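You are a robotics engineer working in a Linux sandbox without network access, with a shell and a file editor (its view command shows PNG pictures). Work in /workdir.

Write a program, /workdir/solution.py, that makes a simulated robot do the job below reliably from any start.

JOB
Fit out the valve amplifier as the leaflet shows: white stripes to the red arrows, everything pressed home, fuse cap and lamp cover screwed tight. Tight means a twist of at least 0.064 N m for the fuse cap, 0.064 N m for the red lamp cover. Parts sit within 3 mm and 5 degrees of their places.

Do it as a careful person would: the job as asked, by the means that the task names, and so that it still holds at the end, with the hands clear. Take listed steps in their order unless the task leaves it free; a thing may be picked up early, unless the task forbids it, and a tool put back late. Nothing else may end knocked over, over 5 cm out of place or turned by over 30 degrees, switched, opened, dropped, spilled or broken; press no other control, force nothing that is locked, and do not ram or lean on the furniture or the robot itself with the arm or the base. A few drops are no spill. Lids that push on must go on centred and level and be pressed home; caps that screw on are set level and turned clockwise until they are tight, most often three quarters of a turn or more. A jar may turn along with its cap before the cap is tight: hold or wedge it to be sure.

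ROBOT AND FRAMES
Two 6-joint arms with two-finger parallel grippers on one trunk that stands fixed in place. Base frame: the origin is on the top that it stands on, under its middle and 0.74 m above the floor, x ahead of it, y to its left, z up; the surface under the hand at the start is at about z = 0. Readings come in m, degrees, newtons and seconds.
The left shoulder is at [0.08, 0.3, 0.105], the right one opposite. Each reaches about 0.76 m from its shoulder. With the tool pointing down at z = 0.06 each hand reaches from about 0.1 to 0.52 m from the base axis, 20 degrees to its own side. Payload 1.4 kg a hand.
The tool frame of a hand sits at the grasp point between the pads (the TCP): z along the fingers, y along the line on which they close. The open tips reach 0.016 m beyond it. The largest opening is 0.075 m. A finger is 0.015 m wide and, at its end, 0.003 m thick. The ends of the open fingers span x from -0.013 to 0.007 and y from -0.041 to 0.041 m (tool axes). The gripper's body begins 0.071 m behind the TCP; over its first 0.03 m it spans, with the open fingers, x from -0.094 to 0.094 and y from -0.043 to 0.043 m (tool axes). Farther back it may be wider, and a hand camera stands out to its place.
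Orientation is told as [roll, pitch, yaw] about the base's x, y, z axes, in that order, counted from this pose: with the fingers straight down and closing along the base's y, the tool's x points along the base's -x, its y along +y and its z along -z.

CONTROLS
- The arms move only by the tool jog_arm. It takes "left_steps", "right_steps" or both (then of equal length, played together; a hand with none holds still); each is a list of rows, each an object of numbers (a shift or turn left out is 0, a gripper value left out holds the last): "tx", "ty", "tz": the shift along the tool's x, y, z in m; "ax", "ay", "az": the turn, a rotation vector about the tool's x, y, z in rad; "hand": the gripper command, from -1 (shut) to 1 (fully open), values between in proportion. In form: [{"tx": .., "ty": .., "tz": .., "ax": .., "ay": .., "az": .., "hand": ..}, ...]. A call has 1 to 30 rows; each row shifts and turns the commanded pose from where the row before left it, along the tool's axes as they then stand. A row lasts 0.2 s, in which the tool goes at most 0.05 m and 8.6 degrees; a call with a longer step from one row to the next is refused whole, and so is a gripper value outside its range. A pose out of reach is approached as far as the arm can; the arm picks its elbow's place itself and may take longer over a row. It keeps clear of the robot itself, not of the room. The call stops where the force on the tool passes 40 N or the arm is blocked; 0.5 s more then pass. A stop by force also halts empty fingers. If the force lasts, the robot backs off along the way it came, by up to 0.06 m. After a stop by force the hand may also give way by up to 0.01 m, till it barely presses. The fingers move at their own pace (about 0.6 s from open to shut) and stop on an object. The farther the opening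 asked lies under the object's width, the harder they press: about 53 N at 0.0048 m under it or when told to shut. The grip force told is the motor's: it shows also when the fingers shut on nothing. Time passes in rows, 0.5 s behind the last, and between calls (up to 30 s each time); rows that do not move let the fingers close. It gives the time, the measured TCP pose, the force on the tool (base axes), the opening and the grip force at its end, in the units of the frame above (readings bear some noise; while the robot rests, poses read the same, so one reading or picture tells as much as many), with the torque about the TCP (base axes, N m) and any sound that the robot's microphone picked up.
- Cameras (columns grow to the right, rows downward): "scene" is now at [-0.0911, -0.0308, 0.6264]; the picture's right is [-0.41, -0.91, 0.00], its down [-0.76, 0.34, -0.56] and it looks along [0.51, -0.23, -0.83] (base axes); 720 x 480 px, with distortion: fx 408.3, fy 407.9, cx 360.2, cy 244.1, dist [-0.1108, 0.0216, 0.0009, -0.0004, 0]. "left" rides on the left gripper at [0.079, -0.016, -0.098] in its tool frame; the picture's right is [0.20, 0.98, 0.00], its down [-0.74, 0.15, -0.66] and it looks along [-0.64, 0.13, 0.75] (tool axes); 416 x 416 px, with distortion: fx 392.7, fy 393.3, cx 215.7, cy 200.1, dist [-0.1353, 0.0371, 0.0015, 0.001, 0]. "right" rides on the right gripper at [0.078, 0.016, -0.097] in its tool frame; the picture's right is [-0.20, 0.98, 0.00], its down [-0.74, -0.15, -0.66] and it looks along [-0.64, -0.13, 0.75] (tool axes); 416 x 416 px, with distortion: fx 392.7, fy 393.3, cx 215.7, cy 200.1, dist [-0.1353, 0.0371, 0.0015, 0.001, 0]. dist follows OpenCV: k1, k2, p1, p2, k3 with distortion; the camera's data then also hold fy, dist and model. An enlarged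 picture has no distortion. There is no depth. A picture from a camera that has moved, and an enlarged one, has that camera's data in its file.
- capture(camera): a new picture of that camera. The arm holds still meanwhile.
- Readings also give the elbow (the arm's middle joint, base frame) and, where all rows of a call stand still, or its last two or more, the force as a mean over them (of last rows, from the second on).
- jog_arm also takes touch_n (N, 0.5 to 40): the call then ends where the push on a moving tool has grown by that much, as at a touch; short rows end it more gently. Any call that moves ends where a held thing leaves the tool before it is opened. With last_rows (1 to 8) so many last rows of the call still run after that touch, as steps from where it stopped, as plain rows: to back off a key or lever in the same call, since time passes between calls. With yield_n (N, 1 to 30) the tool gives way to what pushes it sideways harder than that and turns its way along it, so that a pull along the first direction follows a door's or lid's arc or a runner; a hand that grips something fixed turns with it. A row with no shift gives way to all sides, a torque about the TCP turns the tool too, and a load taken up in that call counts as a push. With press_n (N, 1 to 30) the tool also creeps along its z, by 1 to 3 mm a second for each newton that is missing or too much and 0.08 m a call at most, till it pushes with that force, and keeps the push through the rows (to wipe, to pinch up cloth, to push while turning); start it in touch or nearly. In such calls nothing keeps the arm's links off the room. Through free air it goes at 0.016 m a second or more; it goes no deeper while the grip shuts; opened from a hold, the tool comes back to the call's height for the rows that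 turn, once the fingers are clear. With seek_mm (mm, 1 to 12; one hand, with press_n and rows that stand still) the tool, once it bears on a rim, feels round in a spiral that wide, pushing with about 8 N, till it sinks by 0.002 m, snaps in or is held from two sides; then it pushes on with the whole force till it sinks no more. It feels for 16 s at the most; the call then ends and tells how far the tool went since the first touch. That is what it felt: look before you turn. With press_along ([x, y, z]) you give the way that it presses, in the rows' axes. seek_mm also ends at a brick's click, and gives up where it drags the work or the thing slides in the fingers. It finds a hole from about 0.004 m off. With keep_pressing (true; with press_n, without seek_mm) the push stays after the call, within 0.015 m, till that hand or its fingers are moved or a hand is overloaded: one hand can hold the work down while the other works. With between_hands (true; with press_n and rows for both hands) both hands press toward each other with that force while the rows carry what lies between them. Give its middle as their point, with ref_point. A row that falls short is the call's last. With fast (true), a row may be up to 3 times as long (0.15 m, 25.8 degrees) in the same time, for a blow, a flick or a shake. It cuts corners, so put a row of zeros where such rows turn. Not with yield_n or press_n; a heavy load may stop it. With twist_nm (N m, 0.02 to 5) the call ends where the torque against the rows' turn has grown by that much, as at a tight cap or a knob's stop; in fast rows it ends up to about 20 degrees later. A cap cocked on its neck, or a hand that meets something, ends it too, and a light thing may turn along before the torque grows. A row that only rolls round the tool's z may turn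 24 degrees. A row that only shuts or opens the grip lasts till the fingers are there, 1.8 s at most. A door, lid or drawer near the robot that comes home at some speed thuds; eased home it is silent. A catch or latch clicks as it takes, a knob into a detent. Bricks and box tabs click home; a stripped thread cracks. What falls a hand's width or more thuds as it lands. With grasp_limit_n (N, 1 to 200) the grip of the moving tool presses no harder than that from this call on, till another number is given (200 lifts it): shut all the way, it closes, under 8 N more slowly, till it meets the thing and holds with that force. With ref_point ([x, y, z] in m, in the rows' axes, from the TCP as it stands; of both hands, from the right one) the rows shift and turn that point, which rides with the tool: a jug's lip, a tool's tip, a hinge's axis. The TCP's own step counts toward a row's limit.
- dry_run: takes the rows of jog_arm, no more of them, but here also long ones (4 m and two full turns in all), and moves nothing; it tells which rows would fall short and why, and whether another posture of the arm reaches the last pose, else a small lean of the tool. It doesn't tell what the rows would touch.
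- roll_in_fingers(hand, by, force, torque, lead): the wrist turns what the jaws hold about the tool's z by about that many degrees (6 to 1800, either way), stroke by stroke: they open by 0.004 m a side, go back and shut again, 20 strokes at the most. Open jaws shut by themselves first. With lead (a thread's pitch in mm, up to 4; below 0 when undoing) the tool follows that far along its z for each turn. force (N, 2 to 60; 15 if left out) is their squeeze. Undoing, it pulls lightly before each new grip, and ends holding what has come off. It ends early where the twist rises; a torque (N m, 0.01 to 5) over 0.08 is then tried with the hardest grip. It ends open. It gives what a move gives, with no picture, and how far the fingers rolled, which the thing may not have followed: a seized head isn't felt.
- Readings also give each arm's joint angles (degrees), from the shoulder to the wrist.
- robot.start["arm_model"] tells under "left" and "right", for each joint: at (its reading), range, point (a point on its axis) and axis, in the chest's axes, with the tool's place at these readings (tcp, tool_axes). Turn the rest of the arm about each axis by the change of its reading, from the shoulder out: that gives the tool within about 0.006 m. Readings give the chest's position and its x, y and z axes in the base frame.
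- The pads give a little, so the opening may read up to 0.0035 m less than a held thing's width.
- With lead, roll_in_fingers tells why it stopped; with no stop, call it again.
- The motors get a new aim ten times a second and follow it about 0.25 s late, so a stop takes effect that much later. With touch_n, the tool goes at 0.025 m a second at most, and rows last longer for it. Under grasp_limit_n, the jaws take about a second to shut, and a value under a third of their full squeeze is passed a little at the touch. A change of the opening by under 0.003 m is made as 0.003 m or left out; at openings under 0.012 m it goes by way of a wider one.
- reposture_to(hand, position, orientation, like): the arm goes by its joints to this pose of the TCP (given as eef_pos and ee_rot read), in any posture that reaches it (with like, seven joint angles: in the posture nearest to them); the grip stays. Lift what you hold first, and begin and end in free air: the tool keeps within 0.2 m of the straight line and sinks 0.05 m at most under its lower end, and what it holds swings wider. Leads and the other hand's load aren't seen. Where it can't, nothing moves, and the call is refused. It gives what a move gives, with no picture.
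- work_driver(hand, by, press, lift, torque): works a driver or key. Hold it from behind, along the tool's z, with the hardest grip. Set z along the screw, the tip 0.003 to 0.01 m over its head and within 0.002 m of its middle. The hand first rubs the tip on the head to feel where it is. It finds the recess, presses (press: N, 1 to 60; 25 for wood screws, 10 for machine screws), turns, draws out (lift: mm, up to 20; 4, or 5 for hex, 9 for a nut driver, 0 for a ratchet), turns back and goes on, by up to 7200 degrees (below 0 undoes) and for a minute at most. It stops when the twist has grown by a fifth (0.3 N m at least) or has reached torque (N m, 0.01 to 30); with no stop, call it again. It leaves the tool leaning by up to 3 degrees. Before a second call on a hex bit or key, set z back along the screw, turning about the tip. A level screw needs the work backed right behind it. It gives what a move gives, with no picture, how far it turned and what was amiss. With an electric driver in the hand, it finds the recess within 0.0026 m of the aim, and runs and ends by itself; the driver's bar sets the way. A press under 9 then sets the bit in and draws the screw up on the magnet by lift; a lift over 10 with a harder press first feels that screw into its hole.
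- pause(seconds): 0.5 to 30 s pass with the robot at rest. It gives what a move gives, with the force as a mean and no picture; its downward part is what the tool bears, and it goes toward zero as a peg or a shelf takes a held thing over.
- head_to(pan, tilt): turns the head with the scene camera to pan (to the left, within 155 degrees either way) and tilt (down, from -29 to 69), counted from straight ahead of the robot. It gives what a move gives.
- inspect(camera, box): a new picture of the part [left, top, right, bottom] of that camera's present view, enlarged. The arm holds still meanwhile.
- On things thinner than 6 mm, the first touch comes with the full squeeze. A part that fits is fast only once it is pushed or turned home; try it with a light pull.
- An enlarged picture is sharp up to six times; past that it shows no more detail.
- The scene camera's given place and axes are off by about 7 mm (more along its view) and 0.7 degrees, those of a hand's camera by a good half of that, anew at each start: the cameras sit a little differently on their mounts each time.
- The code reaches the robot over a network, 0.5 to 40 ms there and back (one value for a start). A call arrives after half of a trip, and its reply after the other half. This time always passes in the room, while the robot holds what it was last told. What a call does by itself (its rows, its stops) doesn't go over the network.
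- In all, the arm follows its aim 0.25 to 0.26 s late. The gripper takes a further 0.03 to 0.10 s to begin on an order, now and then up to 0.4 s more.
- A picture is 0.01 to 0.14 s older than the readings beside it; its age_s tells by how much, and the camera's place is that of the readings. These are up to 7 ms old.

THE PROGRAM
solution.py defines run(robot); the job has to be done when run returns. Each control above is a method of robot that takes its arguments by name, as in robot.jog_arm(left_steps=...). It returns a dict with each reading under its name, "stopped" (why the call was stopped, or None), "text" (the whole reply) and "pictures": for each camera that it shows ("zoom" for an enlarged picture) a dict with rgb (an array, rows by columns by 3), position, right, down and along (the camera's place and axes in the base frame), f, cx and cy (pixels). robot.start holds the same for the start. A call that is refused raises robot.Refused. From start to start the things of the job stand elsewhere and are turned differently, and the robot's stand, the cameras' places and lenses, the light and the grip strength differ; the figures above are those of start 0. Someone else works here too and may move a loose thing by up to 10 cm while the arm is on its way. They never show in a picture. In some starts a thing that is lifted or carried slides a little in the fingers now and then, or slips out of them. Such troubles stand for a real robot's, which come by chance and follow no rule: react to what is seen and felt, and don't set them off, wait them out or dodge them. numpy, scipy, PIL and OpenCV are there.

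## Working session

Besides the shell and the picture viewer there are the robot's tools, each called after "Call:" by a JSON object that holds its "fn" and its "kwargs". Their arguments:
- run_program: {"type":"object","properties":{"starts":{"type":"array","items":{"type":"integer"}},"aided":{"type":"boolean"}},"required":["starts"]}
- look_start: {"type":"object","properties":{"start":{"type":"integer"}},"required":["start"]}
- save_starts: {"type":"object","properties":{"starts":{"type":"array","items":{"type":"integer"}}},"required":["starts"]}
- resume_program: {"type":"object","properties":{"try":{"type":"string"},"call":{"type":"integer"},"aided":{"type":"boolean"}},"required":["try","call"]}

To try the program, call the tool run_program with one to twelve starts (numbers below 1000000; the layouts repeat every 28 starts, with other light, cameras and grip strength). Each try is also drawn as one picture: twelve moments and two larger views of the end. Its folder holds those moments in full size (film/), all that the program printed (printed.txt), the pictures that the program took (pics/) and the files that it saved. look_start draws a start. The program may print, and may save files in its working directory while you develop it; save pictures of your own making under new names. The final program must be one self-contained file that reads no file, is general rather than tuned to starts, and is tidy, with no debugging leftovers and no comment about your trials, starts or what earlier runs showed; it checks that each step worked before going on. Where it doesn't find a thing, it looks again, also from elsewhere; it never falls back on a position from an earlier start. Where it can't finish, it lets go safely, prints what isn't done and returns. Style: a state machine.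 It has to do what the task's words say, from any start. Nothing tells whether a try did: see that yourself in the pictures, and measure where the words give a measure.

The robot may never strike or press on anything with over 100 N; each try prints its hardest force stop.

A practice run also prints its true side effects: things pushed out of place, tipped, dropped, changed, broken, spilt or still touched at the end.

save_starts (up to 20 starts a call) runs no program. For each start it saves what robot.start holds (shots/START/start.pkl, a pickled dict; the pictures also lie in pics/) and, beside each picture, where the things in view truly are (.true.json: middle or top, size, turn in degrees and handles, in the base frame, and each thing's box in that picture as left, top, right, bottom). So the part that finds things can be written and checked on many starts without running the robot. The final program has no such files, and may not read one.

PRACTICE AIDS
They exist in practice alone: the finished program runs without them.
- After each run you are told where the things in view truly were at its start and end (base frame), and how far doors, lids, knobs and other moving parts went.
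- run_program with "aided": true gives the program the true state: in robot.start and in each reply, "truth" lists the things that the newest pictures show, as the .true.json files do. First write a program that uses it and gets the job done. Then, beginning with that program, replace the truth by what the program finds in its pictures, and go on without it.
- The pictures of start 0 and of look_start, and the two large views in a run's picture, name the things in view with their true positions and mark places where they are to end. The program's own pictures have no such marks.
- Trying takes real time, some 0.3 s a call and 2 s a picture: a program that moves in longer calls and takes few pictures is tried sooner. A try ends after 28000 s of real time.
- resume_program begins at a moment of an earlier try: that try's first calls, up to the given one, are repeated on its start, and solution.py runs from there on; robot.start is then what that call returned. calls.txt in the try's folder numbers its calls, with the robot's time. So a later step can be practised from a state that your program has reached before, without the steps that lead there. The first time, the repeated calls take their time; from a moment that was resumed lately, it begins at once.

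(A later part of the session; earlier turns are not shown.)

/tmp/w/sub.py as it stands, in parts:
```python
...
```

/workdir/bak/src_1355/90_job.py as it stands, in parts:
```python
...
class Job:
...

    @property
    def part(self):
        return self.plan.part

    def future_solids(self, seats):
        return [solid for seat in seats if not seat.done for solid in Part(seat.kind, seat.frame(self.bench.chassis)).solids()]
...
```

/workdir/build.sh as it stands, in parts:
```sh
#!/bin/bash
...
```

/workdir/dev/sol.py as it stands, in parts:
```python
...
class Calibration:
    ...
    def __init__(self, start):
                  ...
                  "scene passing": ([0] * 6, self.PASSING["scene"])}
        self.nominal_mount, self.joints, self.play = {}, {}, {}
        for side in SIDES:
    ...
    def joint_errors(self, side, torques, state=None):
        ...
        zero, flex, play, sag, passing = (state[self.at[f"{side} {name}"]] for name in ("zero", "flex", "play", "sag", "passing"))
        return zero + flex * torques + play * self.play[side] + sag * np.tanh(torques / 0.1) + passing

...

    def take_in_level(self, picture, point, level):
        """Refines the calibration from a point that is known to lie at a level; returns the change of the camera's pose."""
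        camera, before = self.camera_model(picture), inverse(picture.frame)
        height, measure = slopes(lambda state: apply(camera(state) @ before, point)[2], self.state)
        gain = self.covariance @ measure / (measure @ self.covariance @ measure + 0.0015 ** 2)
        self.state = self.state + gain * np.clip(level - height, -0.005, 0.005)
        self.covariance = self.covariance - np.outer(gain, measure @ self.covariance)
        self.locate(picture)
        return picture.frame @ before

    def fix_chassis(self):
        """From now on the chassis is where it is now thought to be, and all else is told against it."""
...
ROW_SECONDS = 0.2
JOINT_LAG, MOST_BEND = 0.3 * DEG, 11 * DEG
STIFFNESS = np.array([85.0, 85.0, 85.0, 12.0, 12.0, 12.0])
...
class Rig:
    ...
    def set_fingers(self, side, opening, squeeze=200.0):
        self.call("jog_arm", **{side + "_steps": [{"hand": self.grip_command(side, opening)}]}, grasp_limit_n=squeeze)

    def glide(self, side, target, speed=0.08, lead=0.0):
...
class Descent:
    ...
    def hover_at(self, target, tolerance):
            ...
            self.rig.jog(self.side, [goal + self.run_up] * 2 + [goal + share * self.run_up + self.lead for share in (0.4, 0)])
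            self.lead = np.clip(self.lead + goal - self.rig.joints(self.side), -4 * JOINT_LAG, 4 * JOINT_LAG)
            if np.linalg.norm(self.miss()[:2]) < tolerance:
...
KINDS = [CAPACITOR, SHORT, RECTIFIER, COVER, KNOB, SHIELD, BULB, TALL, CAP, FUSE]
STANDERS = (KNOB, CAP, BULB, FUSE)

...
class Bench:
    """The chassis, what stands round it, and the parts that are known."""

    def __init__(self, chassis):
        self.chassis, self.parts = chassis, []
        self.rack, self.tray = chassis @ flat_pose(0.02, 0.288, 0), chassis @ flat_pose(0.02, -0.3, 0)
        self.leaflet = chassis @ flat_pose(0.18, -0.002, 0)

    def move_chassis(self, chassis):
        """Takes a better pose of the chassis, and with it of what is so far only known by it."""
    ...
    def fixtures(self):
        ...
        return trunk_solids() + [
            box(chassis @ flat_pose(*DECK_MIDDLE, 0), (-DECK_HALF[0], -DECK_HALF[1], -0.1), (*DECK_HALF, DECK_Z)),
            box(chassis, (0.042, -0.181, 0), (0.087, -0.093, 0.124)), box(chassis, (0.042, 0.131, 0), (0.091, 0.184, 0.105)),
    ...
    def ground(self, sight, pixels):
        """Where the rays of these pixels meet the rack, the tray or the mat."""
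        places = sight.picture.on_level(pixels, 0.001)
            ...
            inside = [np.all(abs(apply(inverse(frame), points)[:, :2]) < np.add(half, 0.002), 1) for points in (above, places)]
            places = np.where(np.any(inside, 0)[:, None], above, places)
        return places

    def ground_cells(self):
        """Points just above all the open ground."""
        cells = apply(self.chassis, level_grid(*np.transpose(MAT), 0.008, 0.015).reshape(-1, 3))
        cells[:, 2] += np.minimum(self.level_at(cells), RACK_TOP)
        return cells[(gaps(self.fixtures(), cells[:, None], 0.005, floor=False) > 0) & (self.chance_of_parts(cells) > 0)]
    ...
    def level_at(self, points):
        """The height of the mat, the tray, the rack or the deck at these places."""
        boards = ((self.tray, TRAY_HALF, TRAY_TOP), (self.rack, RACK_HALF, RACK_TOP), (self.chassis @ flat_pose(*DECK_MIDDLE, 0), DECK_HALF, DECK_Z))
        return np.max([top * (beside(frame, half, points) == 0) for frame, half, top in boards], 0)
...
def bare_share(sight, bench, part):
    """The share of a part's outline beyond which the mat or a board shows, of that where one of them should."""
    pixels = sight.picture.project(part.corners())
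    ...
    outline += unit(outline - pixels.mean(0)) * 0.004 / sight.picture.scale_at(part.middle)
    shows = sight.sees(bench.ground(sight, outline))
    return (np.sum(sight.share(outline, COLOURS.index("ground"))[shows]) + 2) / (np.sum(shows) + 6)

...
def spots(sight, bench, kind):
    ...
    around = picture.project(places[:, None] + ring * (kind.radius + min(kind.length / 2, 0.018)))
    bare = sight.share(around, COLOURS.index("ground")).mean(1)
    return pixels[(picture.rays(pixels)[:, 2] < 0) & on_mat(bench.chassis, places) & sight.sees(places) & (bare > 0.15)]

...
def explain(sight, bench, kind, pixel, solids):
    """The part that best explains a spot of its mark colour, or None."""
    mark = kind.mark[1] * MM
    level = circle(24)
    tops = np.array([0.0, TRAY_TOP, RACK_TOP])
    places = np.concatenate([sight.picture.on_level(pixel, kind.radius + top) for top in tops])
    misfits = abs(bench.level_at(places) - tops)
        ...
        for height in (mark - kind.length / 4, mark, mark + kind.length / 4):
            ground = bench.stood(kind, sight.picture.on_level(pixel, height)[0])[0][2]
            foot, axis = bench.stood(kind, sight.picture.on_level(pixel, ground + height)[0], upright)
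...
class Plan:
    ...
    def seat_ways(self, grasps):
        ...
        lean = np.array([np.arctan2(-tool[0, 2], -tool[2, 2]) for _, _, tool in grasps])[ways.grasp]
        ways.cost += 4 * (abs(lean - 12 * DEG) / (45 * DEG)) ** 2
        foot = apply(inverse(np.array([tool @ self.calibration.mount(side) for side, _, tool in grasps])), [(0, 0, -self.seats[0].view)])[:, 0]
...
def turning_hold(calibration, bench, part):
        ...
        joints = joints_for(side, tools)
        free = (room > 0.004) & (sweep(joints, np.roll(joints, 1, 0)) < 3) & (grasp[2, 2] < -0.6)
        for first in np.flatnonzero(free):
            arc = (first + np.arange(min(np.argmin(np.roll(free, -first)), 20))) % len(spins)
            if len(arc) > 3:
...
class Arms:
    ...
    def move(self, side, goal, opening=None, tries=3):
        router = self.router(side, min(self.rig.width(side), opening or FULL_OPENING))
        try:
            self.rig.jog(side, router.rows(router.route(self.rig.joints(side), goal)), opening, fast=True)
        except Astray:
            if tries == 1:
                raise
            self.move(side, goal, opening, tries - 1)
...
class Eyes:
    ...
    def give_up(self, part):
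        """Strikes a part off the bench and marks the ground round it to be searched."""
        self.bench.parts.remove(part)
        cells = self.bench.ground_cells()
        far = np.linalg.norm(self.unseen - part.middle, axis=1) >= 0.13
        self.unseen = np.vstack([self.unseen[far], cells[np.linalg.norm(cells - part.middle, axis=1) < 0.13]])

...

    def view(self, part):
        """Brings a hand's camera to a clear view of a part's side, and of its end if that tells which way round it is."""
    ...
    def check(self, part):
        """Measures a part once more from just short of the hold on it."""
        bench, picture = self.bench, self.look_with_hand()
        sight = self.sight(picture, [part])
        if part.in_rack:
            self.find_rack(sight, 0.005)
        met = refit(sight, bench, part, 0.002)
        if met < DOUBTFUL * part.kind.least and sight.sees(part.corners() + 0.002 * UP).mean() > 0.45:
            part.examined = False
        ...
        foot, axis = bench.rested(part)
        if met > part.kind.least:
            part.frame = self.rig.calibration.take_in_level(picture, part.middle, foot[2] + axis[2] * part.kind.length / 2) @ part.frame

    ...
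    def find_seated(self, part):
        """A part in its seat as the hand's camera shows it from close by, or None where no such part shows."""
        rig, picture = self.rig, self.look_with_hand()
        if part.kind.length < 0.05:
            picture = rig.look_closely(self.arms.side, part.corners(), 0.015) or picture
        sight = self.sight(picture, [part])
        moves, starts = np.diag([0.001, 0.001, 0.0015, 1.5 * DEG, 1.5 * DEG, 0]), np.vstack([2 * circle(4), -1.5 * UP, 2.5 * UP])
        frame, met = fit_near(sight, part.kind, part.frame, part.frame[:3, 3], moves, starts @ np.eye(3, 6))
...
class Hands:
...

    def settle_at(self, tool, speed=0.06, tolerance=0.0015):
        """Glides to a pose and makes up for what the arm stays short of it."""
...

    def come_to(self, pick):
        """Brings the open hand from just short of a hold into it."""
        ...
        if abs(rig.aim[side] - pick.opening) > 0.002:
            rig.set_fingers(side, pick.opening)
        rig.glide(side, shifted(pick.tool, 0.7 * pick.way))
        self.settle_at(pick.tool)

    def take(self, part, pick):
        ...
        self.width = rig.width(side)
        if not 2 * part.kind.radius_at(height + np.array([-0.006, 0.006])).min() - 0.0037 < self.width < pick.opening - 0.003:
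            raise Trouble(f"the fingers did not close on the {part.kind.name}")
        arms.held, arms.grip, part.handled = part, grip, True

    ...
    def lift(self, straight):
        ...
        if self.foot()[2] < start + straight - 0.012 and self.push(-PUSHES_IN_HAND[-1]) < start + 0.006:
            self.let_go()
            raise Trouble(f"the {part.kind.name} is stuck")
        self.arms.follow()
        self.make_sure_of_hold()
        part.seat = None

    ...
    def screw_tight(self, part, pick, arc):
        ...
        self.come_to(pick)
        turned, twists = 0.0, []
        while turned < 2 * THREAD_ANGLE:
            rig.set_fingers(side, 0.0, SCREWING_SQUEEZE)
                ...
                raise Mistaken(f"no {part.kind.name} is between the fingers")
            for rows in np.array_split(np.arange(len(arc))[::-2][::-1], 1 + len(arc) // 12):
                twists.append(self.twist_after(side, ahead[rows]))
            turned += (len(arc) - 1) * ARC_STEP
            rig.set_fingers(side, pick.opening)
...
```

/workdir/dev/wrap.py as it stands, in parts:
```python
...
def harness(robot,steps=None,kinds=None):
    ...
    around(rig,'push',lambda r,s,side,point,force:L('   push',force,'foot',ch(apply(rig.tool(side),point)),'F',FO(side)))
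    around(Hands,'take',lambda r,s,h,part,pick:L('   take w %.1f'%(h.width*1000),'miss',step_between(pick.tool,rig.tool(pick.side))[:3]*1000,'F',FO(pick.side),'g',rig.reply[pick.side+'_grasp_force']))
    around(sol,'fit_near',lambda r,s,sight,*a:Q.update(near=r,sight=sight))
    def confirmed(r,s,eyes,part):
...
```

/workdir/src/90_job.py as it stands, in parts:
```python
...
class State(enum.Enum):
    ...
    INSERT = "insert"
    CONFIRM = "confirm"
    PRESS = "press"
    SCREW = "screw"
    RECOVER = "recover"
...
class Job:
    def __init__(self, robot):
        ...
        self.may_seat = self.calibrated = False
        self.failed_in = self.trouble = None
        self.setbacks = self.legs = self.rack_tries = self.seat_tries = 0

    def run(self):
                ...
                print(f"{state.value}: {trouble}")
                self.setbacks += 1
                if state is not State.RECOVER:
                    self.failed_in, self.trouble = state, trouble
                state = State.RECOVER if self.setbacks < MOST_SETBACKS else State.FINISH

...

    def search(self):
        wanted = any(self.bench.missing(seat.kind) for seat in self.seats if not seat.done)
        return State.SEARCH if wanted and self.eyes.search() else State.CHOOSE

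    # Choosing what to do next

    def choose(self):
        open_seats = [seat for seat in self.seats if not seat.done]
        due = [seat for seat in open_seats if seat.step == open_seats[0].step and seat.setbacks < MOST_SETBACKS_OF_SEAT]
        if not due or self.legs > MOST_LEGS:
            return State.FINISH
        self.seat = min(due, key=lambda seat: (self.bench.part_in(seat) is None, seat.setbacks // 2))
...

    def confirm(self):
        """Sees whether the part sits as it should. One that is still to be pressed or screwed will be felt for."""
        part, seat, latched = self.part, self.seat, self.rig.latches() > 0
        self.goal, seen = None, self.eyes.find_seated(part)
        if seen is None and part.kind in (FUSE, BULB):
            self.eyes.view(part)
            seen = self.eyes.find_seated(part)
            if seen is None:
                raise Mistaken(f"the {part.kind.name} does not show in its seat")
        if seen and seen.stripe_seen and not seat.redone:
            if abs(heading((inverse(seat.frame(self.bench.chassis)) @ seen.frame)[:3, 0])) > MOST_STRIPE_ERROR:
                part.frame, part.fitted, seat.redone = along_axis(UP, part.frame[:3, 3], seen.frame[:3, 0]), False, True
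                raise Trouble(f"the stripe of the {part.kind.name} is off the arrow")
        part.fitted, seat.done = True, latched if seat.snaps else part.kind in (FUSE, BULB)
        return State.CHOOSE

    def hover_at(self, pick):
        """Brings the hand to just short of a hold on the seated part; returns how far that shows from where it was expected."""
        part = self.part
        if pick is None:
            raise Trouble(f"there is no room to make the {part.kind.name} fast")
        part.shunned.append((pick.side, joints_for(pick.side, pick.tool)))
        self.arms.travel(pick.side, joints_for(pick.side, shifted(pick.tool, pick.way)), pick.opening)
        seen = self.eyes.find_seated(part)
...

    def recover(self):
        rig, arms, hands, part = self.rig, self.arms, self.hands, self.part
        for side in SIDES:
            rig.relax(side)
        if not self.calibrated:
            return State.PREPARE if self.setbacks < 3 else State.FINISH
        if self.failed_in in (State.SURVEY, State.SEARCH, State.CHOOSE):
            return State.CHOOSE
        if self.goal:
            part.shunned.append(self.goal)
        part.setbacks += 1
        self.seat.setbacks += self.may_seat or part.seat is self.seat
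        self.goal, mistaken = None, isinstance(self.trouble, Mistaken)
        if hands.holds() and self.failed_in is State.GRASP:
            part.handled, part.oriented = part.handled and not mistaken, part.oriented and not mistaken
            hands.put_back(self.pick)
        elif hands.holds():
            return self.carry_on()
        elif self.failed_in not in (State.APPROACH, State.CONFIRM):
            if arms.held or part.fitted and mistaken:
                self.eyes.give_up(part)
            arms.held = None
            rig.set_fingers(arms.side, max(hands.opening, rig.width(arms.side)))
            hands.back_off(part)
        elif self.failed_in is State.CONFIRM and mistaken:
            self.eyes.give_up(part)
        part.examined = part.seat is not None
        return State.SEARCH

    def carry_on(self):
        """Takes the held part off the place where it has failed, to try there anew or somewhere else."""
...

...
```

View /tmp/a.png

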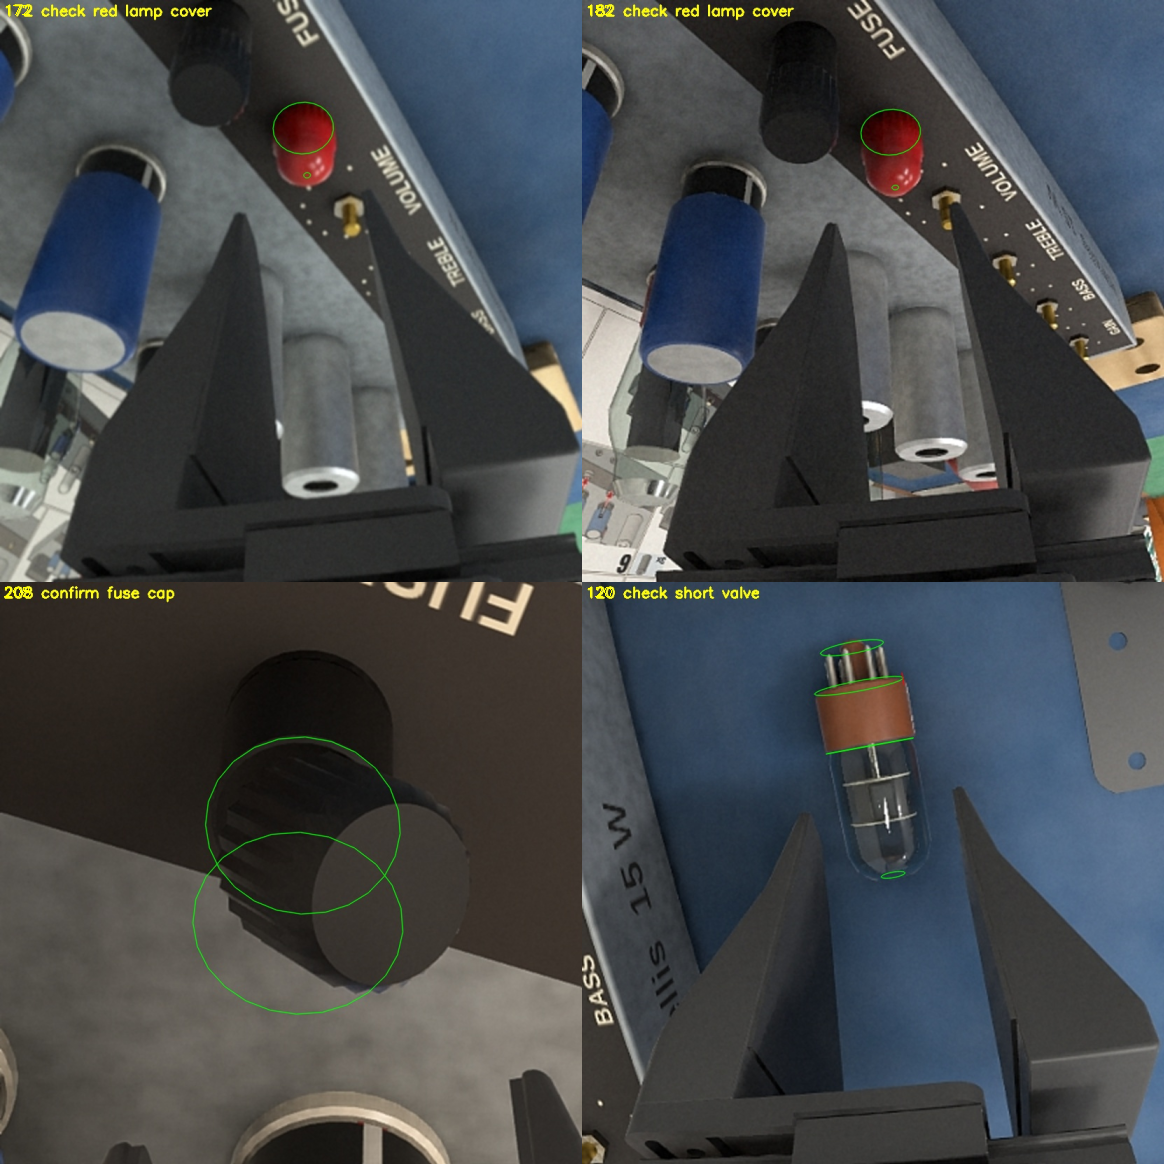

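```bash
cd /tmp/w; grep -n "class Trouble" -A14 /workdir/src/10_geometry.py; cat > e1.py <<'EOF'
from sub import *
# 1 stopped finger calls
sub('30_rig','''        self.call("jog_arm", **{side + "_steps": [{"hand": self.grip_command(side, opening)}]}, grasp_limit_n=squeeze)
''','''        if self.call("jog_arm", **{side + "_steps": [{"hand": self.grip_command(side, opening)}]}, grasp_limit_n=squeeze)["stopped"]:
            self.stopped.add(side)
        self.relax(side)
''')
sub('85_hands','''            rig.set_fingers(side, pick.opening)
            rig.relax(side)
''','''            rig.set_fingers(side, pick.opening)
''')
# 2 lag, settling
sub('30_rig','JOINT_LAG, MOST_BEND = 0.3 * DEG','JOINT_LAG, MOST_BEND = 0.2 * DEG')
sub('30_rig','-4 * JOINT_LAG, 4 * JOINT_LAG','-6 * JOINT_LAG, 6 * JOINT_LAG')
between('85_hands','    def settle_at(','    def come_to(','''    def settle_at(self, tool, speed=0.06, tolerance=0.002):
        """Glides to a pose; where the arm comes to rest too far off it, it draws back a little and comes again, better aimed."""
        rig, side, aside = self.rig, self.arms.side, 0 * UP
        lead, back = rig.lead_toward(side, tool), 0.008 * unit(rig.tool(side)[:3, 3] - tool[:3, 3])
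        rig.glide(side, tool, speed, lead)
        for _ in range(3):
            miss = rig.tool(side)[:3, 3] - tool[:3, 3]
            aside = np.clip(aside - miss / 2, -0.004, 0.004)
            joints = joints_for(side, shifted(tool, aside + np.outer((1, 1, 0.4, 0), back)))
            if np.linalg.norm(miss) < tolerance or np.isnan(joints).any():
                return
            rig.jog(side, joints + np.outer((0, 0, 1, 1), lead))

''')
# 3 local level offset
between('20_calibration','    def take_in_level(','    def fix_chassis(','''    def take_in_level(self, picture, point, level):
        """Corrects an arm's height, till it moves elsewhere, by a point known to lie at a level; returns the change of its pose."""
        side, before = picture.camera, inverse(picture.frame)
        joints = self.true_joints(side, self.joints[side])
        raised = shifted(tool_pose(side, joints), 0.8 * np.clip(level - point[2], -0.007, 0.007) * UP)
        self.local[side] = self.local[side] + np.nan_to_num(joints_for(side, raised) - joints)
        self.locate(picture)
        return picture.frame @ before

''')
sub('20_calibration','self.nominal_mount, self.joints, self.play = {}, {}, {}','self.nominal_mount, self.joints, self.play, self.local = {}, {}, {}, dict.fromkeys(SIDES, 0.0)')
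sub('20_calibration','np.tanh(torques / 0.1) + passing','np.tanh(torques / 0.1) + passing + self.local[side]')
sub('80_eyes','''        router = self.router(side, min(self.rig.width(side), opening or FULL_OPENING))
        try:
            self.rig.jog(side, router.rows(router.route(self.rig.joints(side), goal)), opening, fast=True)
''','''        router = self.router(side, min(self.rig.width(side), opening or FULL_OPENING))
        rows = router.rows(router.route(self.rig.joints(side), goal))
        self.rig.calibration.local[side] = 0.0
        try:
            self.rig.jog(side, rows, opening, fast=True)
''')
sub('80_eyes','''        bench, picture = self.bench, self.look_with_hand()
        sight = self.sight(picture, [part])
        if part.in_rack:''','''        bench, sight = self.bench, self.look_at(part, part.corners(), 0.02)
        if part.in_rack:''')
sub('80_eyes','''        if met < DOUBTFUL * part.kind.least and sight.sees(part.corners() + 0.002 * UP).mean() > 0.45:''','''        if met < DOUBTFUL * part.kind.least and not part.seat and sight.sees(part.corners() + 0.002 * UP).mean() > 0.45:''')
sub('80_eyes','''        if met > part.kind.least:
            part.frame = self.rig.calibration.take_in_level(picture, part.middle''','''        if met > part.kind.least and not part.seat:
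            part.frame = self.rig.calibration.take_in_level(sight.picture, part.middle''')
sub('80_eyes','''        rig, picture = self.rig, self.look_with_hand()
        if part.kind.length < 0.05:
            picture = rig.look_closely(self.arms.side, part.corners(), 0.015) or picture
        sight = self.sight(picture, [part])
''','''        sight = self.look_at(part, part.corners(), 0.015)
''')
sub('80_eyes','''    def view(self, part):''','''    def look_at(self, part, points, border):
        """A sight of a part through the hand's camera; for a small one it is enlarged round the points."""
        sight = self.sight(self.look_with_hand(), [part])
        picture = self.rig.look_closely(self.arms.side, points, border) if part.kind.length < 0.05 else None
        return self.sight(picture, [part]) if picture else sight

    def view(self, part):''')
# 4 width bound
sub('85_hands','''        if not 2 * part.kind.radius_at(height + np.array([-0.006, 0.006])).min() - 0.0037 < self.width < pick.opening - 0.003:
            raise Trouble(''','''        narrowest = 2 * part.kind.radius_at(height + np.array([-0.006, 0.006])).min() - 0.0037
        if not max(narrowest, 0.6 * part.kind.radius) < self.width < pick.opening - 0.003:
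            raise Mistaken(''')
# 5 screwing
sub('70_plan','''(grasp[2, 2] < -0.6)
''','''(grasp[2, 2] < -0.6)
        free &= apply(grasp, TIP_Z * UP)[2] < part.kind.holds[0] * MM
''')
sub('85_hands','''            for rows in np.array_split(np.arange(len(arc))[::-2][::-1], 1 + len(arc) // 12):
                twists.append(self.twist_after(side, ahead[rows]))
''','''            twists.append(max([self.twist_after(side, ahead[rows]) for rows in stretches]))
''')
sub('85_hands','''        turned, twists = 0.0, []
''','''        turned, twists, stretches = 0.0, [], np.array_split(np.arange(len(arc))[::-2][::-1], 1 + len(arc) // 12)
''')
# 7 lean
sub('70_plan','ways.cost += 4 * (abs(lean - 12 * DEG) / (45 * DEG)) ** 2','ways.cost += (10 if kind in (CAP, COVER) else 4) * ((lean - 12 * DEG) / (45 * DEG)) ** 2')
EOF
python e1.py
```

```text
28:class Trouble(Exception):
29-    """A step has not worked."""
30-
31-
32-class Astray(Trouble):
33-    """An arm has not kept to its way."""
34-
35-
36-class Mistaken(Trouble):
37-    """What is in the hand is not as it was thought to be."""
38-
39-
40-def axis_turn(axis, angle):
41-    """Rotation matrices about the x, y or z axis (0, 1, 2) for one angle or an array of them."""
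42-    angle = np.asarray(angle, float)
```

```bash
cd /tmp/w; cat > e2.py <<'EOF'
from sub import *
sub('80_eyes','self.look_at(part, part.corners(), 0.02)','self.look_at(part)')
sub('80_eyes','self.look_at(part, part.corners(), 0.015)','self.look_at(part)')
sub('80_eyes','''    def look_at(self, part, points, border):
        """A sight of a part through the hand's camera; for a small one it is enlarged round the points."""''','''    def look_at(self, part):
        """A sight of a part through the hand's camera, enlarged if the part is small."""''')
sub('80_eyes','self.rig.look_closely(self.arms.side, points, border) if','self.rig.look_closely(self.arms.side, part.corners(), 0.018) if')
sub('10_geometry','''class Mistaken(Trouble):
    """What is in the hand is not as it was thought to be."""
''','''class Mistaken(Trouble):
    """A part is not where or as it was thought to be."""


class Stuck(Trouble):
    """A part has held against a pull and been let go."""
''')
sub('85_hands','''            self.let_go()
            raise Trouble(f"the {part.kind.name} is stuck")''','''            self.arms.follow()
            self.let_go()
            raise Stuck(f"the {part.kind.name} is stuck")''')
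# deck as ground
sub('50_parts','''    """The chassis, what stands round it, and the parts that are known."""

    def __init__(self, chassis):
        self.chassis, self.parts = chassis, []
''','''    """The chassis, what stands round it, and the parts that are known. The deck counts as ground once a part has been lost."""

    def __init__(self, chassis):
        self.chassis, self.parts, self.has_lost = chassis, [], False
''')
sub('50_parts','''    def move_chassis(self, chassis):''','''    @property
    def deck(self):
        return self.chassis @ flat_pose(*DECK_MIDDLE, 0)

    def move_chassis(self, chassis):''')
sub('50_parts','box(chassis @ flat_pose(*DECK_MIDDLE, 0), (-DECK','box(self.deck, (-DECK')
sub('50_parts','(self.chassis @ flat_pose(*DECK_MIDDLE, 0), DECK_HALF, DECK_Z))','(self.deck, DECK_HALF, DECK_Z))')
sub('50_parts','''        """Where the rays of these pixels meet the rack, the tray or the mat."""''','''        """Where the rays of these pixels meet the ground."""''')
sub('50_parts','''            places = np.where(np.any(inside, 0)[:, None], above, places)
        return places
''','''            places = np.where(np.any(inside, 0)[:, None], above, places)
        above = sight.picture.on_level(pixels, DECK_Z + 0.001)
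        return np.where(self.has_lost & (beside(self.deck, DECK_HALF, above) == 0)[:, None], above, places)
''')
sub('50_parts','cells[:, 2] += np.minimum(self.level_at(cells), RACK_TOP)','cells[:, 2] += np.minimum(self.level_at(cells), DECK_Z if self.has_lost else RACK_TOP)')
sub('60_vision','''    """The share of a part's outline beyond which the mat or a board shows, of that where one of them should."""''','''    """The share of a part's outline beyond which the ground shows, of that where it should; the deck has no colour to tell by."""''')
sub('60_vision','''    shows = sight.sees(bench.ground(sight, outline))
    return (np.sum(sight.share(outline, COLOURS.index("ground"))[shows]) + 2) / (np.sum(shows) + 6)''','''    places = bench.ground(sight, outline)
    shares = np.maximum(sight.share(outline, COLOURS.index("ground")), places[:, 2] > DECK_Z)[sight.sees(places)]
    return (shares.sum() + 2) / (len(shares) + 6)''')
sub('60_vision','''    bare = sight.share(around, COLOURS.index("ground")).mean(1)
    return pixels[(picture.rays(pixels)[:, 2] < 0) & on_mat(bench.chassis, places) & sight.sees(places) & (bare > 0.15)]''','''    bare = (sight.share(around, COLOURS.index("ground")).mean(1) > 0.15) | (places[:, 2] > DECK_Z)
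    return pixels[(picture.rays(pixels)[:, 2] < 0) & on_mat(bench.chassis, places) & sight.sees(places) & bare]''')
sub('60_vision','''    mark = kind.mark[1] * MM
    level = circle(24)
    tops = np.array([0.0, TRAY_TOP, RACK_TOP])
''','''    mark, level = kind.mark[1] * MM, circle(24)
    tops = np.array([DECK_Z] if bench.ground(sight, pixel[None])[0, 2] > DECK_Z else [0.0, TRAY_TOP, RACK_TOP])
''')
sub('60_vision','sight.picture.on_level(pixel, height)[0])[0][2]','sight.picture.on_level(pixel, tops[0] + height)[0])[0][2]')
sub('80_eyes','''        self.bench.parts.remove(part)
        cells''','''        self.bench.parts.remove(part)
        self.bench.has_lost |= part.handled and beside(self.bench.deck, DECK_HALF, part.middle) < 0.03
        cells''')
sub('80_eyes','''        far = np.linalg.norm(self.unseen - part.middle, axis=1) >= 0.13
        self.unseen = np.vstack([self.unseen[far], cells[np.linalg.norm(cells - part.middle, axis=1) < 0.13]])''','''        far = np.linalg.norm((self.unseen - part.middle)[:, :2], axis=1) >= 0.13
        self.unseen = np.vstack([self.unseen[far], cells[np.linalg.norm((cells - part.middle)[:, :2], axis=1) < 0.13]])''')
# job
sub('90_job','''    CONFIRM = "confirm"
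''','''    CONFIRM = "confirm"
    LOOK_AGAIN = "look_again"
''')
sub('90_job','''        self.failed_in = self.trouble = None
''','''        self.failed_in = self.trouble = self.lost = None
''')
sub('90_job','''                self.setbacks += 1
                if state is not State.RECOVER:
                    self.failed_in, self.trouble = state, trouble
''','''                self.setbacks, self.trouble = self.setbacks + 1, trouble
                if state is not State.RECOVER:
                    self.failed_in = state
''')
between('90_job','    def search(self):','    # Choosing what','''    def search(self):
        """Looks for missing parts. One that was lost at its seat and shows nowhere may be cocked there, and will be felt for."""
        if any(self.bench.missing(seat.kind) for seat in self.seats if not seat.done) and self.eyes.search():
            return State.SEARCH
        if self.lost and self.bench.missing(self.lost.kind):
            self.bench.parts.append(self.lost)
            self.lost.seat.redone = True
        self.lost = None
        return State.CHOOSE

''')
between('90_job','    def confirm(self):','    def hover_at(','''    def confirm(self):
        """Sees whether the part sits as it should. One that is still to be pressed home will also be felt for."""
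        self.goal, seen = None, self.eyes.find_seated(self.part)
        return self.accept(seen) if seen or self.seat.snaps or self.seat.redone else State.LOOK_AGAIN

    def look_again(self):
        self.eyes.view(self.part)
        seen = self.eyes.find_seated(self.part)
        if seen is None:
            raise Mistaken(f"the {self.part.kind.name} does not show in its seat")
        return self.accept(seen)

    def accept(self, seen):
        """Leaves the part in its seat, unless it shows with its stripe off the arrow."""
        part, seat = self.part, self.seat
        if seen and seen.stripe_seen and not seat.redone:
            if abs(heading((inverse(seat.frame(self.bench.chassis)) @ seen.frame)[:3, 0])) > MOST_STRIPE_ERROR:
                part.frame, part.fitted, seat.redone = along_axis(UP, part.frame[:3, 3], seen.frame[:3, 0]), False, True
                raise Trouble(f"the stripe of the {part.kind.name} is off the arrow")
        part.fitted, seat.done = True, self.rig.latches() > 0 if seat.snaps else part.kind not in SCREWED
        return State.CHOOSE

''')
between('90_job','    def recover(self):','    def carry_on(','''    def recover(self):
        hands, part = self.hands, self.part
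        for side in SIDES:
            self.rig.relax(side)
        if not self.calibrated:
            return State.PREPARE if self.setbacks < 3 else State.FINISH
        if self.failed_in in (State.SURVEY, State.SEARCH, State.CHOOSE):
            return State.CHOOSE
        if self.goal:
            part.shunned.append(self.goal)
        part.setbacks += 1
        self.seat.setbacks += self.may_seat or part.seat is self.seat
        self.goal = None
        if hands.holds() and self.failed_in is not State.GRASP:
            return self.carry_on()
        if hands.holds():
            if isinstance(self.trouble, Mistaken):
                part.handled = part.oriented = False
            hands.put_back(self.pick)
        state = self.account_for(part)
        if self.failed_in not in (State.APPROACH, State.CONFIRM, State.LOOK_AGAIN):
            self.rig.set_fingers(self.arms.side, max(hands.opening, self.rig.width(self.arms.side)))
            hands.back_off(part)
        return state

    def account_for(self, part):
        """Settles what has become of the part, which is not in the hand after a setback; returns the next state."""
        seat, slipped = self.seat, self.arms.held is not None
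        stuck, missed = isinstance(self.trouble, Stuck), isinstance(self.trouble, Mistaken) and part.seat is seat
        if slipped:
            self.arms.follow()
            self.arms.held = None
        home = shifted(seat.frame(self.bench.chassis), -seat.drop * UP)
        at_seat = part.kind is seat.kind and np.linalg.norm((part.frame - home)[:2, 3]) < 0.01
        state = State.SEARCH
        if stuck and at_seat and self.failed_in is State.GRASP:
            part.fitted, seat.done = True, part.kind not in SCREWED
        elif at_seat and (slipped or stuck or missed and part.fitted):
            part.seat, part.frame, part.fitted, self.rig.heard, state = seat, home, False, "", State.LOOK_AGAIN
        elif (slipped or missed) and part in self.bench.parts:
            self.eyes.give_up(part)
            self.lost = part if self.failed_in is State.LOOK_AGAIN else None
        part.examined = part.seat is not None
        return state

''')
sub('50_parts','STANDERS = (KNOB, CAP, BULB, FUSE)','STANDERS, SCREWED = (KNOB, CAP, BULB, FUSE), (CAP, COVER)')
sub('70_plan','kind in (CAP, COVER) else 4','kind in SCREWED else 4')
EOF
python e2.py; cd /workdir; ./build.sh dev/w_all.py; sed -n '/def recover/,/def carry_on/p' src/90_job.py | head -5; grep -h "MISTAKEN\|does not look like" runs/03[0-4]_*/log.txt | head
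```

```text
    def recover(self):
        hands, part = self.hands, self.part
        for side in SIDES:
            self.rig.relax(side)
        if not self.calibrated:
```

```bash
cd /tmp/w; cat > e3.py <<'EOF'
from sub import *
between('90_job','        if hands.holds() and self.failed_in is not State.GRASP:','        state = self.account_for(part)','''        if hands.holds() and self.failed_in is not State.GRASP:
            return self.carry_on()
        if hands.holds():
            if isinstance(self.trouble, Mistaken):
                part.handled = part.oriented = False
            hands.put_back(self.pick)
            part.examined = False
            return State.SEARCH
''')
sub('90_job','part.seat, part.frame, part.fitted, self.rig.heard, state = seat, home, False, "", State.LOOK_AGAIN','part.seat, part.frame, part.fitted, state = seat, home, False, State.LOOK_AGAIN')
sub('85_hands','arms.held, arms.grip, part.handled = part, grip, True','arms.held, arms.grip, part.handled, rig.heard = part, grip, True, ""')
EOF
python e3.py; cd /workdir; ./build.sh dev/w_all.py; cat > /tmp/w/dk.py <<'EOF'
import sys; sys.path.insert(0,'/workdir/dev')
from rec import *
n=0; t=time.time()
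for d in recs(sys.argv[1])[int(sys.argv[2])::int(sys.argv[3])]:
    p=d['p']
    if not p.distortion.any(): continue
    B=bench_for(d); B.has_lost=True
    B.parts.append(Part(KIND[d['kind']],d['frame'],quality=1))
    for q in B.parts: q.handled=q.fitted
    s=sight_for(d,B)
    cells=B.ground_cells(); cells=cells[cells[:,2]>DECK_Z]
    vis=s.sees(cells).mean()
    if vis<.15: continue
    n+=1
    for k in KINDS:
        for f in find_parts([s],B,[k]):
            if f.middle[2]>DECK_Z: print(d['name'],d['tag'],'vis %.2f'%vis,k.name,'q %.2f'%f.quality,'SURE' if f.sure else '',apply(inverse(B.chassis),f.middle)*1000,'stands',f.stands,flush=True)
print('pictures',n,'t %.0f'%(time.time()-t))
EOF
export OMP_NUM_THREADS=1 OPENBLAS_NUM_THREADS=1; (timeout 200 python /tmp/w/dk.py '034_start0' 0 4 > /tmp/w/dk0.txt 2>&1 &  timeout 200 python /tmp/w/dk.py '034_start4' 1 4 > /tmp/w/dk4.txt 2>&1; wait); cat /tmp/w/dk0.txt /tmp/w/dk4.txt | cut -c1-150 | head -70
```

```text
034_0#025 check vis 0.20 white fuse q 0.57 SURE [-89.8 157.2  57.7] stands False
034_0#025 check vis 0.20 white fuse q 0.49  [-11.9  25.3  72.2] stands True
034_0#025 check vis 0.20 white fuse q 0.48  [-6.  69.5 58.6] stands False
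034_0#029 confirm vis 0.34 white fuse q 0.47  [ -8.2 115.6  72.2] stands True
034_0#029 confirm vis 0.34 white fuse q 0.39  [-13.3  60.3  72.6] stands True
034_0#065 check vis 0.26 valve shield q 0.61 SURE [64.1 65.  72.9] stands False
034_0#065 check vis 0.26 valve shield q 0.41  [81.9  8.3 73.2] stands False
034_4#026 confirm vis 0.27 valve shield q 0.41  [54.4 -1.5 74.3] stands False
034_4#026 confirm vis 0.27 white fuse q 0.65 SURE [87.9 -1.9 57.3] stands False
034_4#026 confirm vis 0.27 white fuse q 0.59 SURE [ 87.9 -62.5  57.3] stands False
034_4#026 confirm vis 0.27 white fuse q 0.39  [ 47.6 102.5  73.6] stands True
034_4#026 confirm vis 0.27 white fuse q 0.39  [ 7.6 89.2 56.1] stands False
034_4#038 confirm vis 0.16 valve shield q 0.43  [95.1 61.7 73.2] stands False
034_4#038 confirm vis 0.16 valve shield q 0.42  [ 39.8 -60.8  73.1] stands False
034_4#038 confirm vis 0.16 white fuse q 0.68 SURE [87.1 16.6 57.2] stands False
034_4#038 confirm vis 0.16 white fuse q 0.55  [ 47.6 -28.   72.5] stands True
034_4#038 confirm vis 0.16 white fuse q 0.54  [ 43.  -30.6  72.4] stands True
034_4#038 confirm vis 0.16 white fuse q 0.51  [51.7 38.8 73.1] stands True
034_4#038 confirm vis 0.16 white fuse q 0.43  [ 86.9 -60.6  57.4] stands False
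034_4#038 confirm vis 0.16 white fuse q 0.40  [45.4 34.4 72.8] stands True
```

```bash
cd /tmp/w; python - <<'EOF'
from sub import *
sub('60_vision','> 0.15) | (places[:, 2] > DECK_Z)','> 0.15) | (places[:, 2] > DECK_Z) & (kind is not FUSE)')
EOF
cd /workdir; ./build.sh dev/w_all.py; sed -i 's/for k in KINDS:/for k in [k for k in KINDS if k not in (SHIELD,FUSE)]:/' /tmp/w/dk.py; cat > /tmp/w/dk2.py <<'EOF'
import sys; sys.path.insert(0,'/workdir/dev')
from rec import *
for f,n in (('034_start2','172'),('034_start4','182')):
    d=pickle.load(open(f'/workdir/runs/{f}/m/{n}.pkl','rb')); d['p']=thaw(d['pic'])
    B=bench_for(d); B.has_lost=True
    for q in B.parts: q.handled=q.fitted
    s=sight_for(d,B)
    for f in find_parts([s],B,[COVER]): print('q %.2f'%f.quality,apply(inverse(B.chassis),f.middle)*1000,f.stands)
EOF
export OMP_NUM_THREADS=1 OPENBLAS_NUM_THREADS=1; (timeout 70 python /tmp/w/dk.py '034_start0' 0 5 > /tmp/w/dk0.txt 2>&1 &  python /tmp/w/dk2.py; timeout 60 python /tmp/w/dk.py '034_start4' 1 5 > /tmp/w/dk4.txt 2>&1; wait); cat /tmp/w/dk0.txt /tmp/w/dk4.txt | cut -c1-150 | head -40
```

```text
q 0.75 [-67.  -44.   68.9] True
q 0.79 [-65.2 -44.3  67.8] True
pictures 9 t 13
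034_4#027 check vis 0.19 tall valve q 0.30  [-61.   87.6  73.4] stands False
034_4#072 hand vis 0.22 fuse cap q 0.39  [-80.2 129.1  64.8] stands True
pictures 10 t 12
```

```bash
cd /workdir; grep -n "slipped\|left the tool" runs/0[123]*/log.txt | grep -v "! jog_arm.*" | cut -c1-170 | head -20; echo; grep -c "take w" runs/0[23]*/log.txt | awk -F: '{s+=$2} END{print s, "takes"}'; grep -h "left the tool" runs/0[23]*/log.txt | cut -c1-200 | head -8; grep -h "dropped\|slip" runs/0[23]*/printed.txt | sort | uniq -c | head
```

```text
runs/022_start4/log.txt:54: 320 TROUBLE in recover : the right arm did not get through its move: stopped in row 3 (right hand): the held thing left the tool; the commande
runs/024_start2/log.txt:191: 405 TROUBLE in carry : the left arm did not get through its move: stopped in row 6 (left hand): the held thing left the tool; the commanded p
runs/024_start4/log.txt:93: 370 TROUBLE in fasten : the right arm did not get through its move: stopped in row 18 (right hand): the held thing left the tool; the commande
runs/024_start4/log.txt:106: 461 TROUBLE in fasten : the right arm did not get through its move: stopped in row 18 (right hand): the held thing left the tool; the command
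runs/025_start9/log.txt:278: 584 TROUBLE in set_down : the left arm has stopped: stopped in row 3 (left hand): the held thing left the tool; the commanded pose is now the
runs/027_start16/log.txt:99: 327 TROUBLE in screw : the right arm has stopped: stopped in row 5 (right hand): the held thing left the tool; the commanded pose is now the 
runs/027_start16/log.txt:107: 352 TROUBLE in screw : the right arm has stopped: stopped in row 5 (right hand): the held thing left the tool; the commanded pose is now the
runs/027_start16/log.txt:121: 434 TROUBLE in screw : the right arm has stopped: stopped in row 5 (right hand): the held thing left the tool; the commanded pose is now the
runs/027_start27/log.txt:71: 303 TROUBLE in screw : the right arm has stopped: stopped in row 5 (right hand): the held thing left the tool; the commanded pose is now the 
runs/027_start27/log.txt:78: 316 TROUBLE in screw : the right arm has stopped: stopped in row 5 (right hand): the held thing left the tool; the commanded pose is now the 
runs/027_start27/log.txt:87: 348 TROUBLE in screw : the right arm has stopped: stopped in row 3 (right hand): the held thing left the tool; the commanded pose is now the 
runs/027_start27/log.txt:95: 371 TROUBLE in screw : the right arm has stopped: stopped in row 3 (right hand): the held thing left the tool; the commanded pose is now the 
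runs/027_start27/log.txt:102: 384 TROUBLE in screw : the right arm has stopped: stopped in row 5 (right hand): the held thing left the tool; the commanded pose is now the
runs/027_start27/log.txt:109: 395 TROUBLE in screw : the right arm has stopped: stopped in row 4 (right hand): the held thing left the tool; the commanded pose is now the
runs/027_start27/log.txt:116: 409 TROUBLE in screw : the right arm has stopped: stopped in row 5 (right hand): the held thing left the tool; the commanded pose is now the
runs/034_start0/log.txt:843:1777 TROUBLE in grasp : the red lamp cover has slipped out of the fingers
runs/034_start0/log.txt:870:1827 TROUBLE in grasp : the red lamp cover has slipped out of the fingers

565 takes
 319    ! jog_arm stopped in row 3 (right hand): the held thing left the tool; the commanded pose is now the measured one
 320 TROUBLE in recover : the right arm did not get through its move: stopped in row 3 (right hand): the held thing left the tool; the commanded pose is now the measured one
 405    ! jog_arm stopped in row 6 (left hand): the held thing left the tool; the commanded pose is now the measured one
 405 TROUBLE in carry : the left arm did not get through its move: stopped in row 6 (left hand): the held thing left the tool; the commanded pose is now the measured one
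 370    ! jog_arm stopped in row 18 (right hand): the held thing left the tool; the commanded pose is now the measured one
 370 TROUBLE in fasten : the right arm did not get through its move: stopped in row 18 (right hand): the held thing left the tool; the commanded pose is now the measured one
 461    ! jog_arm stopped in row 18 (right hand): the held thing left the tool; the commanded pose is now the measured one
 461 TROUBLE in fasten : the right arm did not get through its move: stopped in row 18 (right hand): the held thing left the tool; the commanded pose is now the measured one
      2 grasp: the red lamp cover has slipped out of the fingers
```

```bash
cd /workdir; sed -n 186,200p runs/024_start2/log.txt | cut -c1-200; echo; sed -n 272,290p runs/025_start9/log.txt | cut -c1-200; echo; sed -n 48,56p runs/022_start4/log.txt | cut -c1-200
```

```text
 398 approach cpu 0.6 
 401    take w 31.9 miss [ 1.   0.4 -0.5] F [1.2 1.5 1.3] g 57.8
 403    inhand #54 q 0.69 reg 0 stripe 0 d [ 0.1 -1.4  0.3] [-0.6 -0.4  0. ] foot [ -6.4 382.3  43. ] err [-2.2  1.9  0.4] tyaw -149/120 ttilt 90
 403 grasp cpu 0.2 
 405    ! jog_arm stopped in row 6 (left hand): the held thing left the tool; the commanded pose is now the measured one
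 405 TROUBLE in carry : the left arm did not get through its move: stopped in row 6 (left hand): the held thing left the tool; the commanded pose is now the measured one
 405    GIVE UP blue capacitor [-26.7 417.9  44.4]
 407 recover cpu 0.0 
 410 search cpu 0.8 [('red lamp cover', 1)] unseen 457
 410 search cpu 0.0 [('red lamp cover', 1)] unseen 457
 410 choose cpu 2.9 === blue capacitor at [172.2 251.5  17.2] stands 0 may_seat 1 cost 9.2 left
 416    check #55 q 0.49 moved [ 1.2 -0.5  0.1] stripe 0 or 1 err [-0.6  0.2  0.2] tyaw -17/-108 ttilt 90
 420    check #56 q 0.84 moved [-1.3 -0.2 -0.1] stripe 0 or 1 err [-1.6 -0.1  0.2] tyaw -17/-108 ttilt 90
 420    level 0.2 -> [-0.  0. -0.]
 420 approach cpu 3.4 

 574    rack n 0 d [0. 0.] 0.0
 580    push 4.0 foot [-92.3 248.3  19.4] F [0.3 0.8 1.5]
 580    slide [-0.9 -0.5  0. ] -> False foot [-92.3 248.3  19.4] aim [-82.  255.3   8. ]
 580    inhand #76 q 0.55 reg 0 stripe 0 d [ -0.1 -23.7   1.4] [-15.8   0.   -0. ] foot [-71.8 260.1  20.6] err [-2.5 -1.6  2.2] tyaw -150/119 ttilt 14
 580    rack n 2 d [ 6.7 -0.1] 0.0
 584    ! jog_arm stopped in row 3 (left hand): the held thing left the tool; the commanded pose is now the measured one
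 584 TROUBLE in set_down : the left arm has stopped: stopped in row 3 (left hand): the held thing left the tool; the commanded pose is now the measured one
 584    GIVE UP blue capacitor [-81.  254.4  60.2]
 586 recover cpu 0.0 
 588 search cpu 0.6 [('blue capacitor', 1), ('cream knob', 1)] unseen 174
 590 search cpu 0.3 [('blue capacitor', 1), ('cream knob', 1)] unseen 147
 592 search cpu 0.4 [('blue capacitor', 1), ('cream knob', 1)] unseen 122
 594 search cpu 0.3 [('blue capacitor', 1), ('cream knob', 1)] unseen 118
 594 search cpu 0.0 [('blue capacitor', 1), ('cream knob', 1)] unseen 118
 594 choose cpu 0.0 
 605 survey cpu 4.0 [('blue capacitor', 1), ('cream knob', 1)] unseen 833
 611 search cpu 0.4 [('blue capacitor', 1), ('cream knob', 1)] unseen 778
 616 search cpu 0.4 [('blue capacitor', 1), ('cream knob', 1)] unseen 678
 621 search cpu 0.7 [('blue capacitor', 1), ('cream knob', 1)] unseen 635

 137    sink 9.0 from [-0.1 -0.1  0.4] miss [ 0.3 -0.3  1.5] at [ -64.1 -147.8   66.5] F [-0.9 -1.4  2.4]
 138    push 4 foot [ -64.3 -148.1   66.2] F [0.1 0.3 3.3]
 138 insert cpu 0.2 
 316    ! jog_arm stopped in row 5 (right hand): the torque grew by the amount asked; the commanded pose is now the measured one
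 317 TROUBLE in fasten : the right arm did not get through its move: stopped in row 5 (right hand): the torque grew by the amount asked; the commanded pose is now the measured one
 319    ! jog_arm stopped in row 3 (right hand): the held thing left the tool; the commanded pose is now the measured one
 320 TROUBLE in recover : the right arm did not get through its move: stopped in row 3 (right hand): the held thing left the tool; the commanded pose is now the measured one
 320    GIVE UP red lamp cover [ -65.2 -149.8   78.9]
 322 recover cpu 0.0 
```

```bash
cd /workdir; cat >> dev/wrap.py <<'EOF'
def inject(job,what,kinds):
    """practice-only faults: what in unseen/stripe/drop/dropmat/dropin"""
    left={k:2 if what=='unseen' else 1 for k in kinds}; rig=job.rig
    def due():
        if job.part and left.get(job.part.kind,0)>0: left[job.part.kind]-=1; L('INJECT',what); return True
    def drop():
        s=job.arms.side; rig.set_fingers(s,rig.width(s)+.012); rig.call('pause',seconds=1); rig.glide(s,shifted(rig.tool(s),.03*UP)); rig.set_fingers(s,0)
    if what in('unseen','stripe'):
        f=Eyes.find_seated
        def g(e,part):
            r=f(e,part)
            if what=='unseen': return None if due() else r
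            if r and r.stripe_seen and rig.latches()>0 and due(): r.frame=r.frame@spun(6*DEG)
            return r
        Eyes.find_seated=g
    elif what=='dropin': around(Hands,'press_home',None,lambda *a:due() and (drop(),job.hands.make_sure_of_hold()))
    elif what=='drop': around(Hands,'insert',None,lambda *a:due() and drop())
    elif what=='dropmat': around(job,'carry',None,lambda *a:due() and (drop(),job.hands.make_sure_of_hold()))
EOF
cat > dev/w_inj.py <<'EOF'
import sys; sys.path.insert(0,'/workdir/dev')
from wrap import *
SUB={1:((7,),None,None,()),4:((7,),None,'unseen',(CAP,)),5:((2,),(TALL,),'stripe',(TALL,)),6:((8,),None,'drop',(KNOB,)),
     7:((3,),None,'drop',(CAPACITOR,)),8:((6,),None,'dropmat',(FUSE,BULB)),9:((4,),None,'dropin',(SHORT,)),10:((7,),None,'drop',(COVER,))}
def run(robot):
    n=int(os.getcwd().split('start')[-1]); steps,kinds,what,on=SUB[n]
    sol.MOST_SETBACKS=14; LIMIT[0]=480
    job=harness(robot,steps=steps,kinds=kinds)
    if what: inject(job,what,on)
    go(job)
EOF
python - <<'EOF'
import sys; sys.path.insert(0,'/tmp/w')
from sub import *
sub('/workdir/dev/wrap.py',"""    around(Hands,'take',lambda r,s,h,part,pick:L('   take w %.1f'%(h.width*1000),'miss',step_between(pick.tool,rig.tool(pick.side))[:3]*1000,'F',FO(pick.side),'g',rig.reply[pick.side+'_grasp_force']))
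""","""    around(sol,'pinched',None,lambda *a:sys._getframe(2).f_code.co_name=='take' and L('   take w %.1f'%(rig.width(job.pick.side)*1000),'miss',(rig.tool(job.pick.side)-job.pick.tool)[:3,3]*1000,'F',FO(job.pick.side),'toolz',job.pick.tool[:3,2]*100,'lean %.0f'%(np.arccos(-job.pick.tool[:3,2]@job.part.frame[:3,2])/DEG)))
    around(Hands,'settle_at',lambda r,s,h,tool,*a:rig.reply['clock']-s>2.4 and L('   settled in %.1f s'%(rig.reply['clock']-s),(rig.tool(job.arms.side)-tool)[:3,3]*1000),lambda *a:rig.reply['clock'])
""")
EOF
./build.sh dev/w_inj.py; python -c "
import sys; sys.path.insert(0,'/workdir/dev'); import sol"
```

```text
(no output)
```

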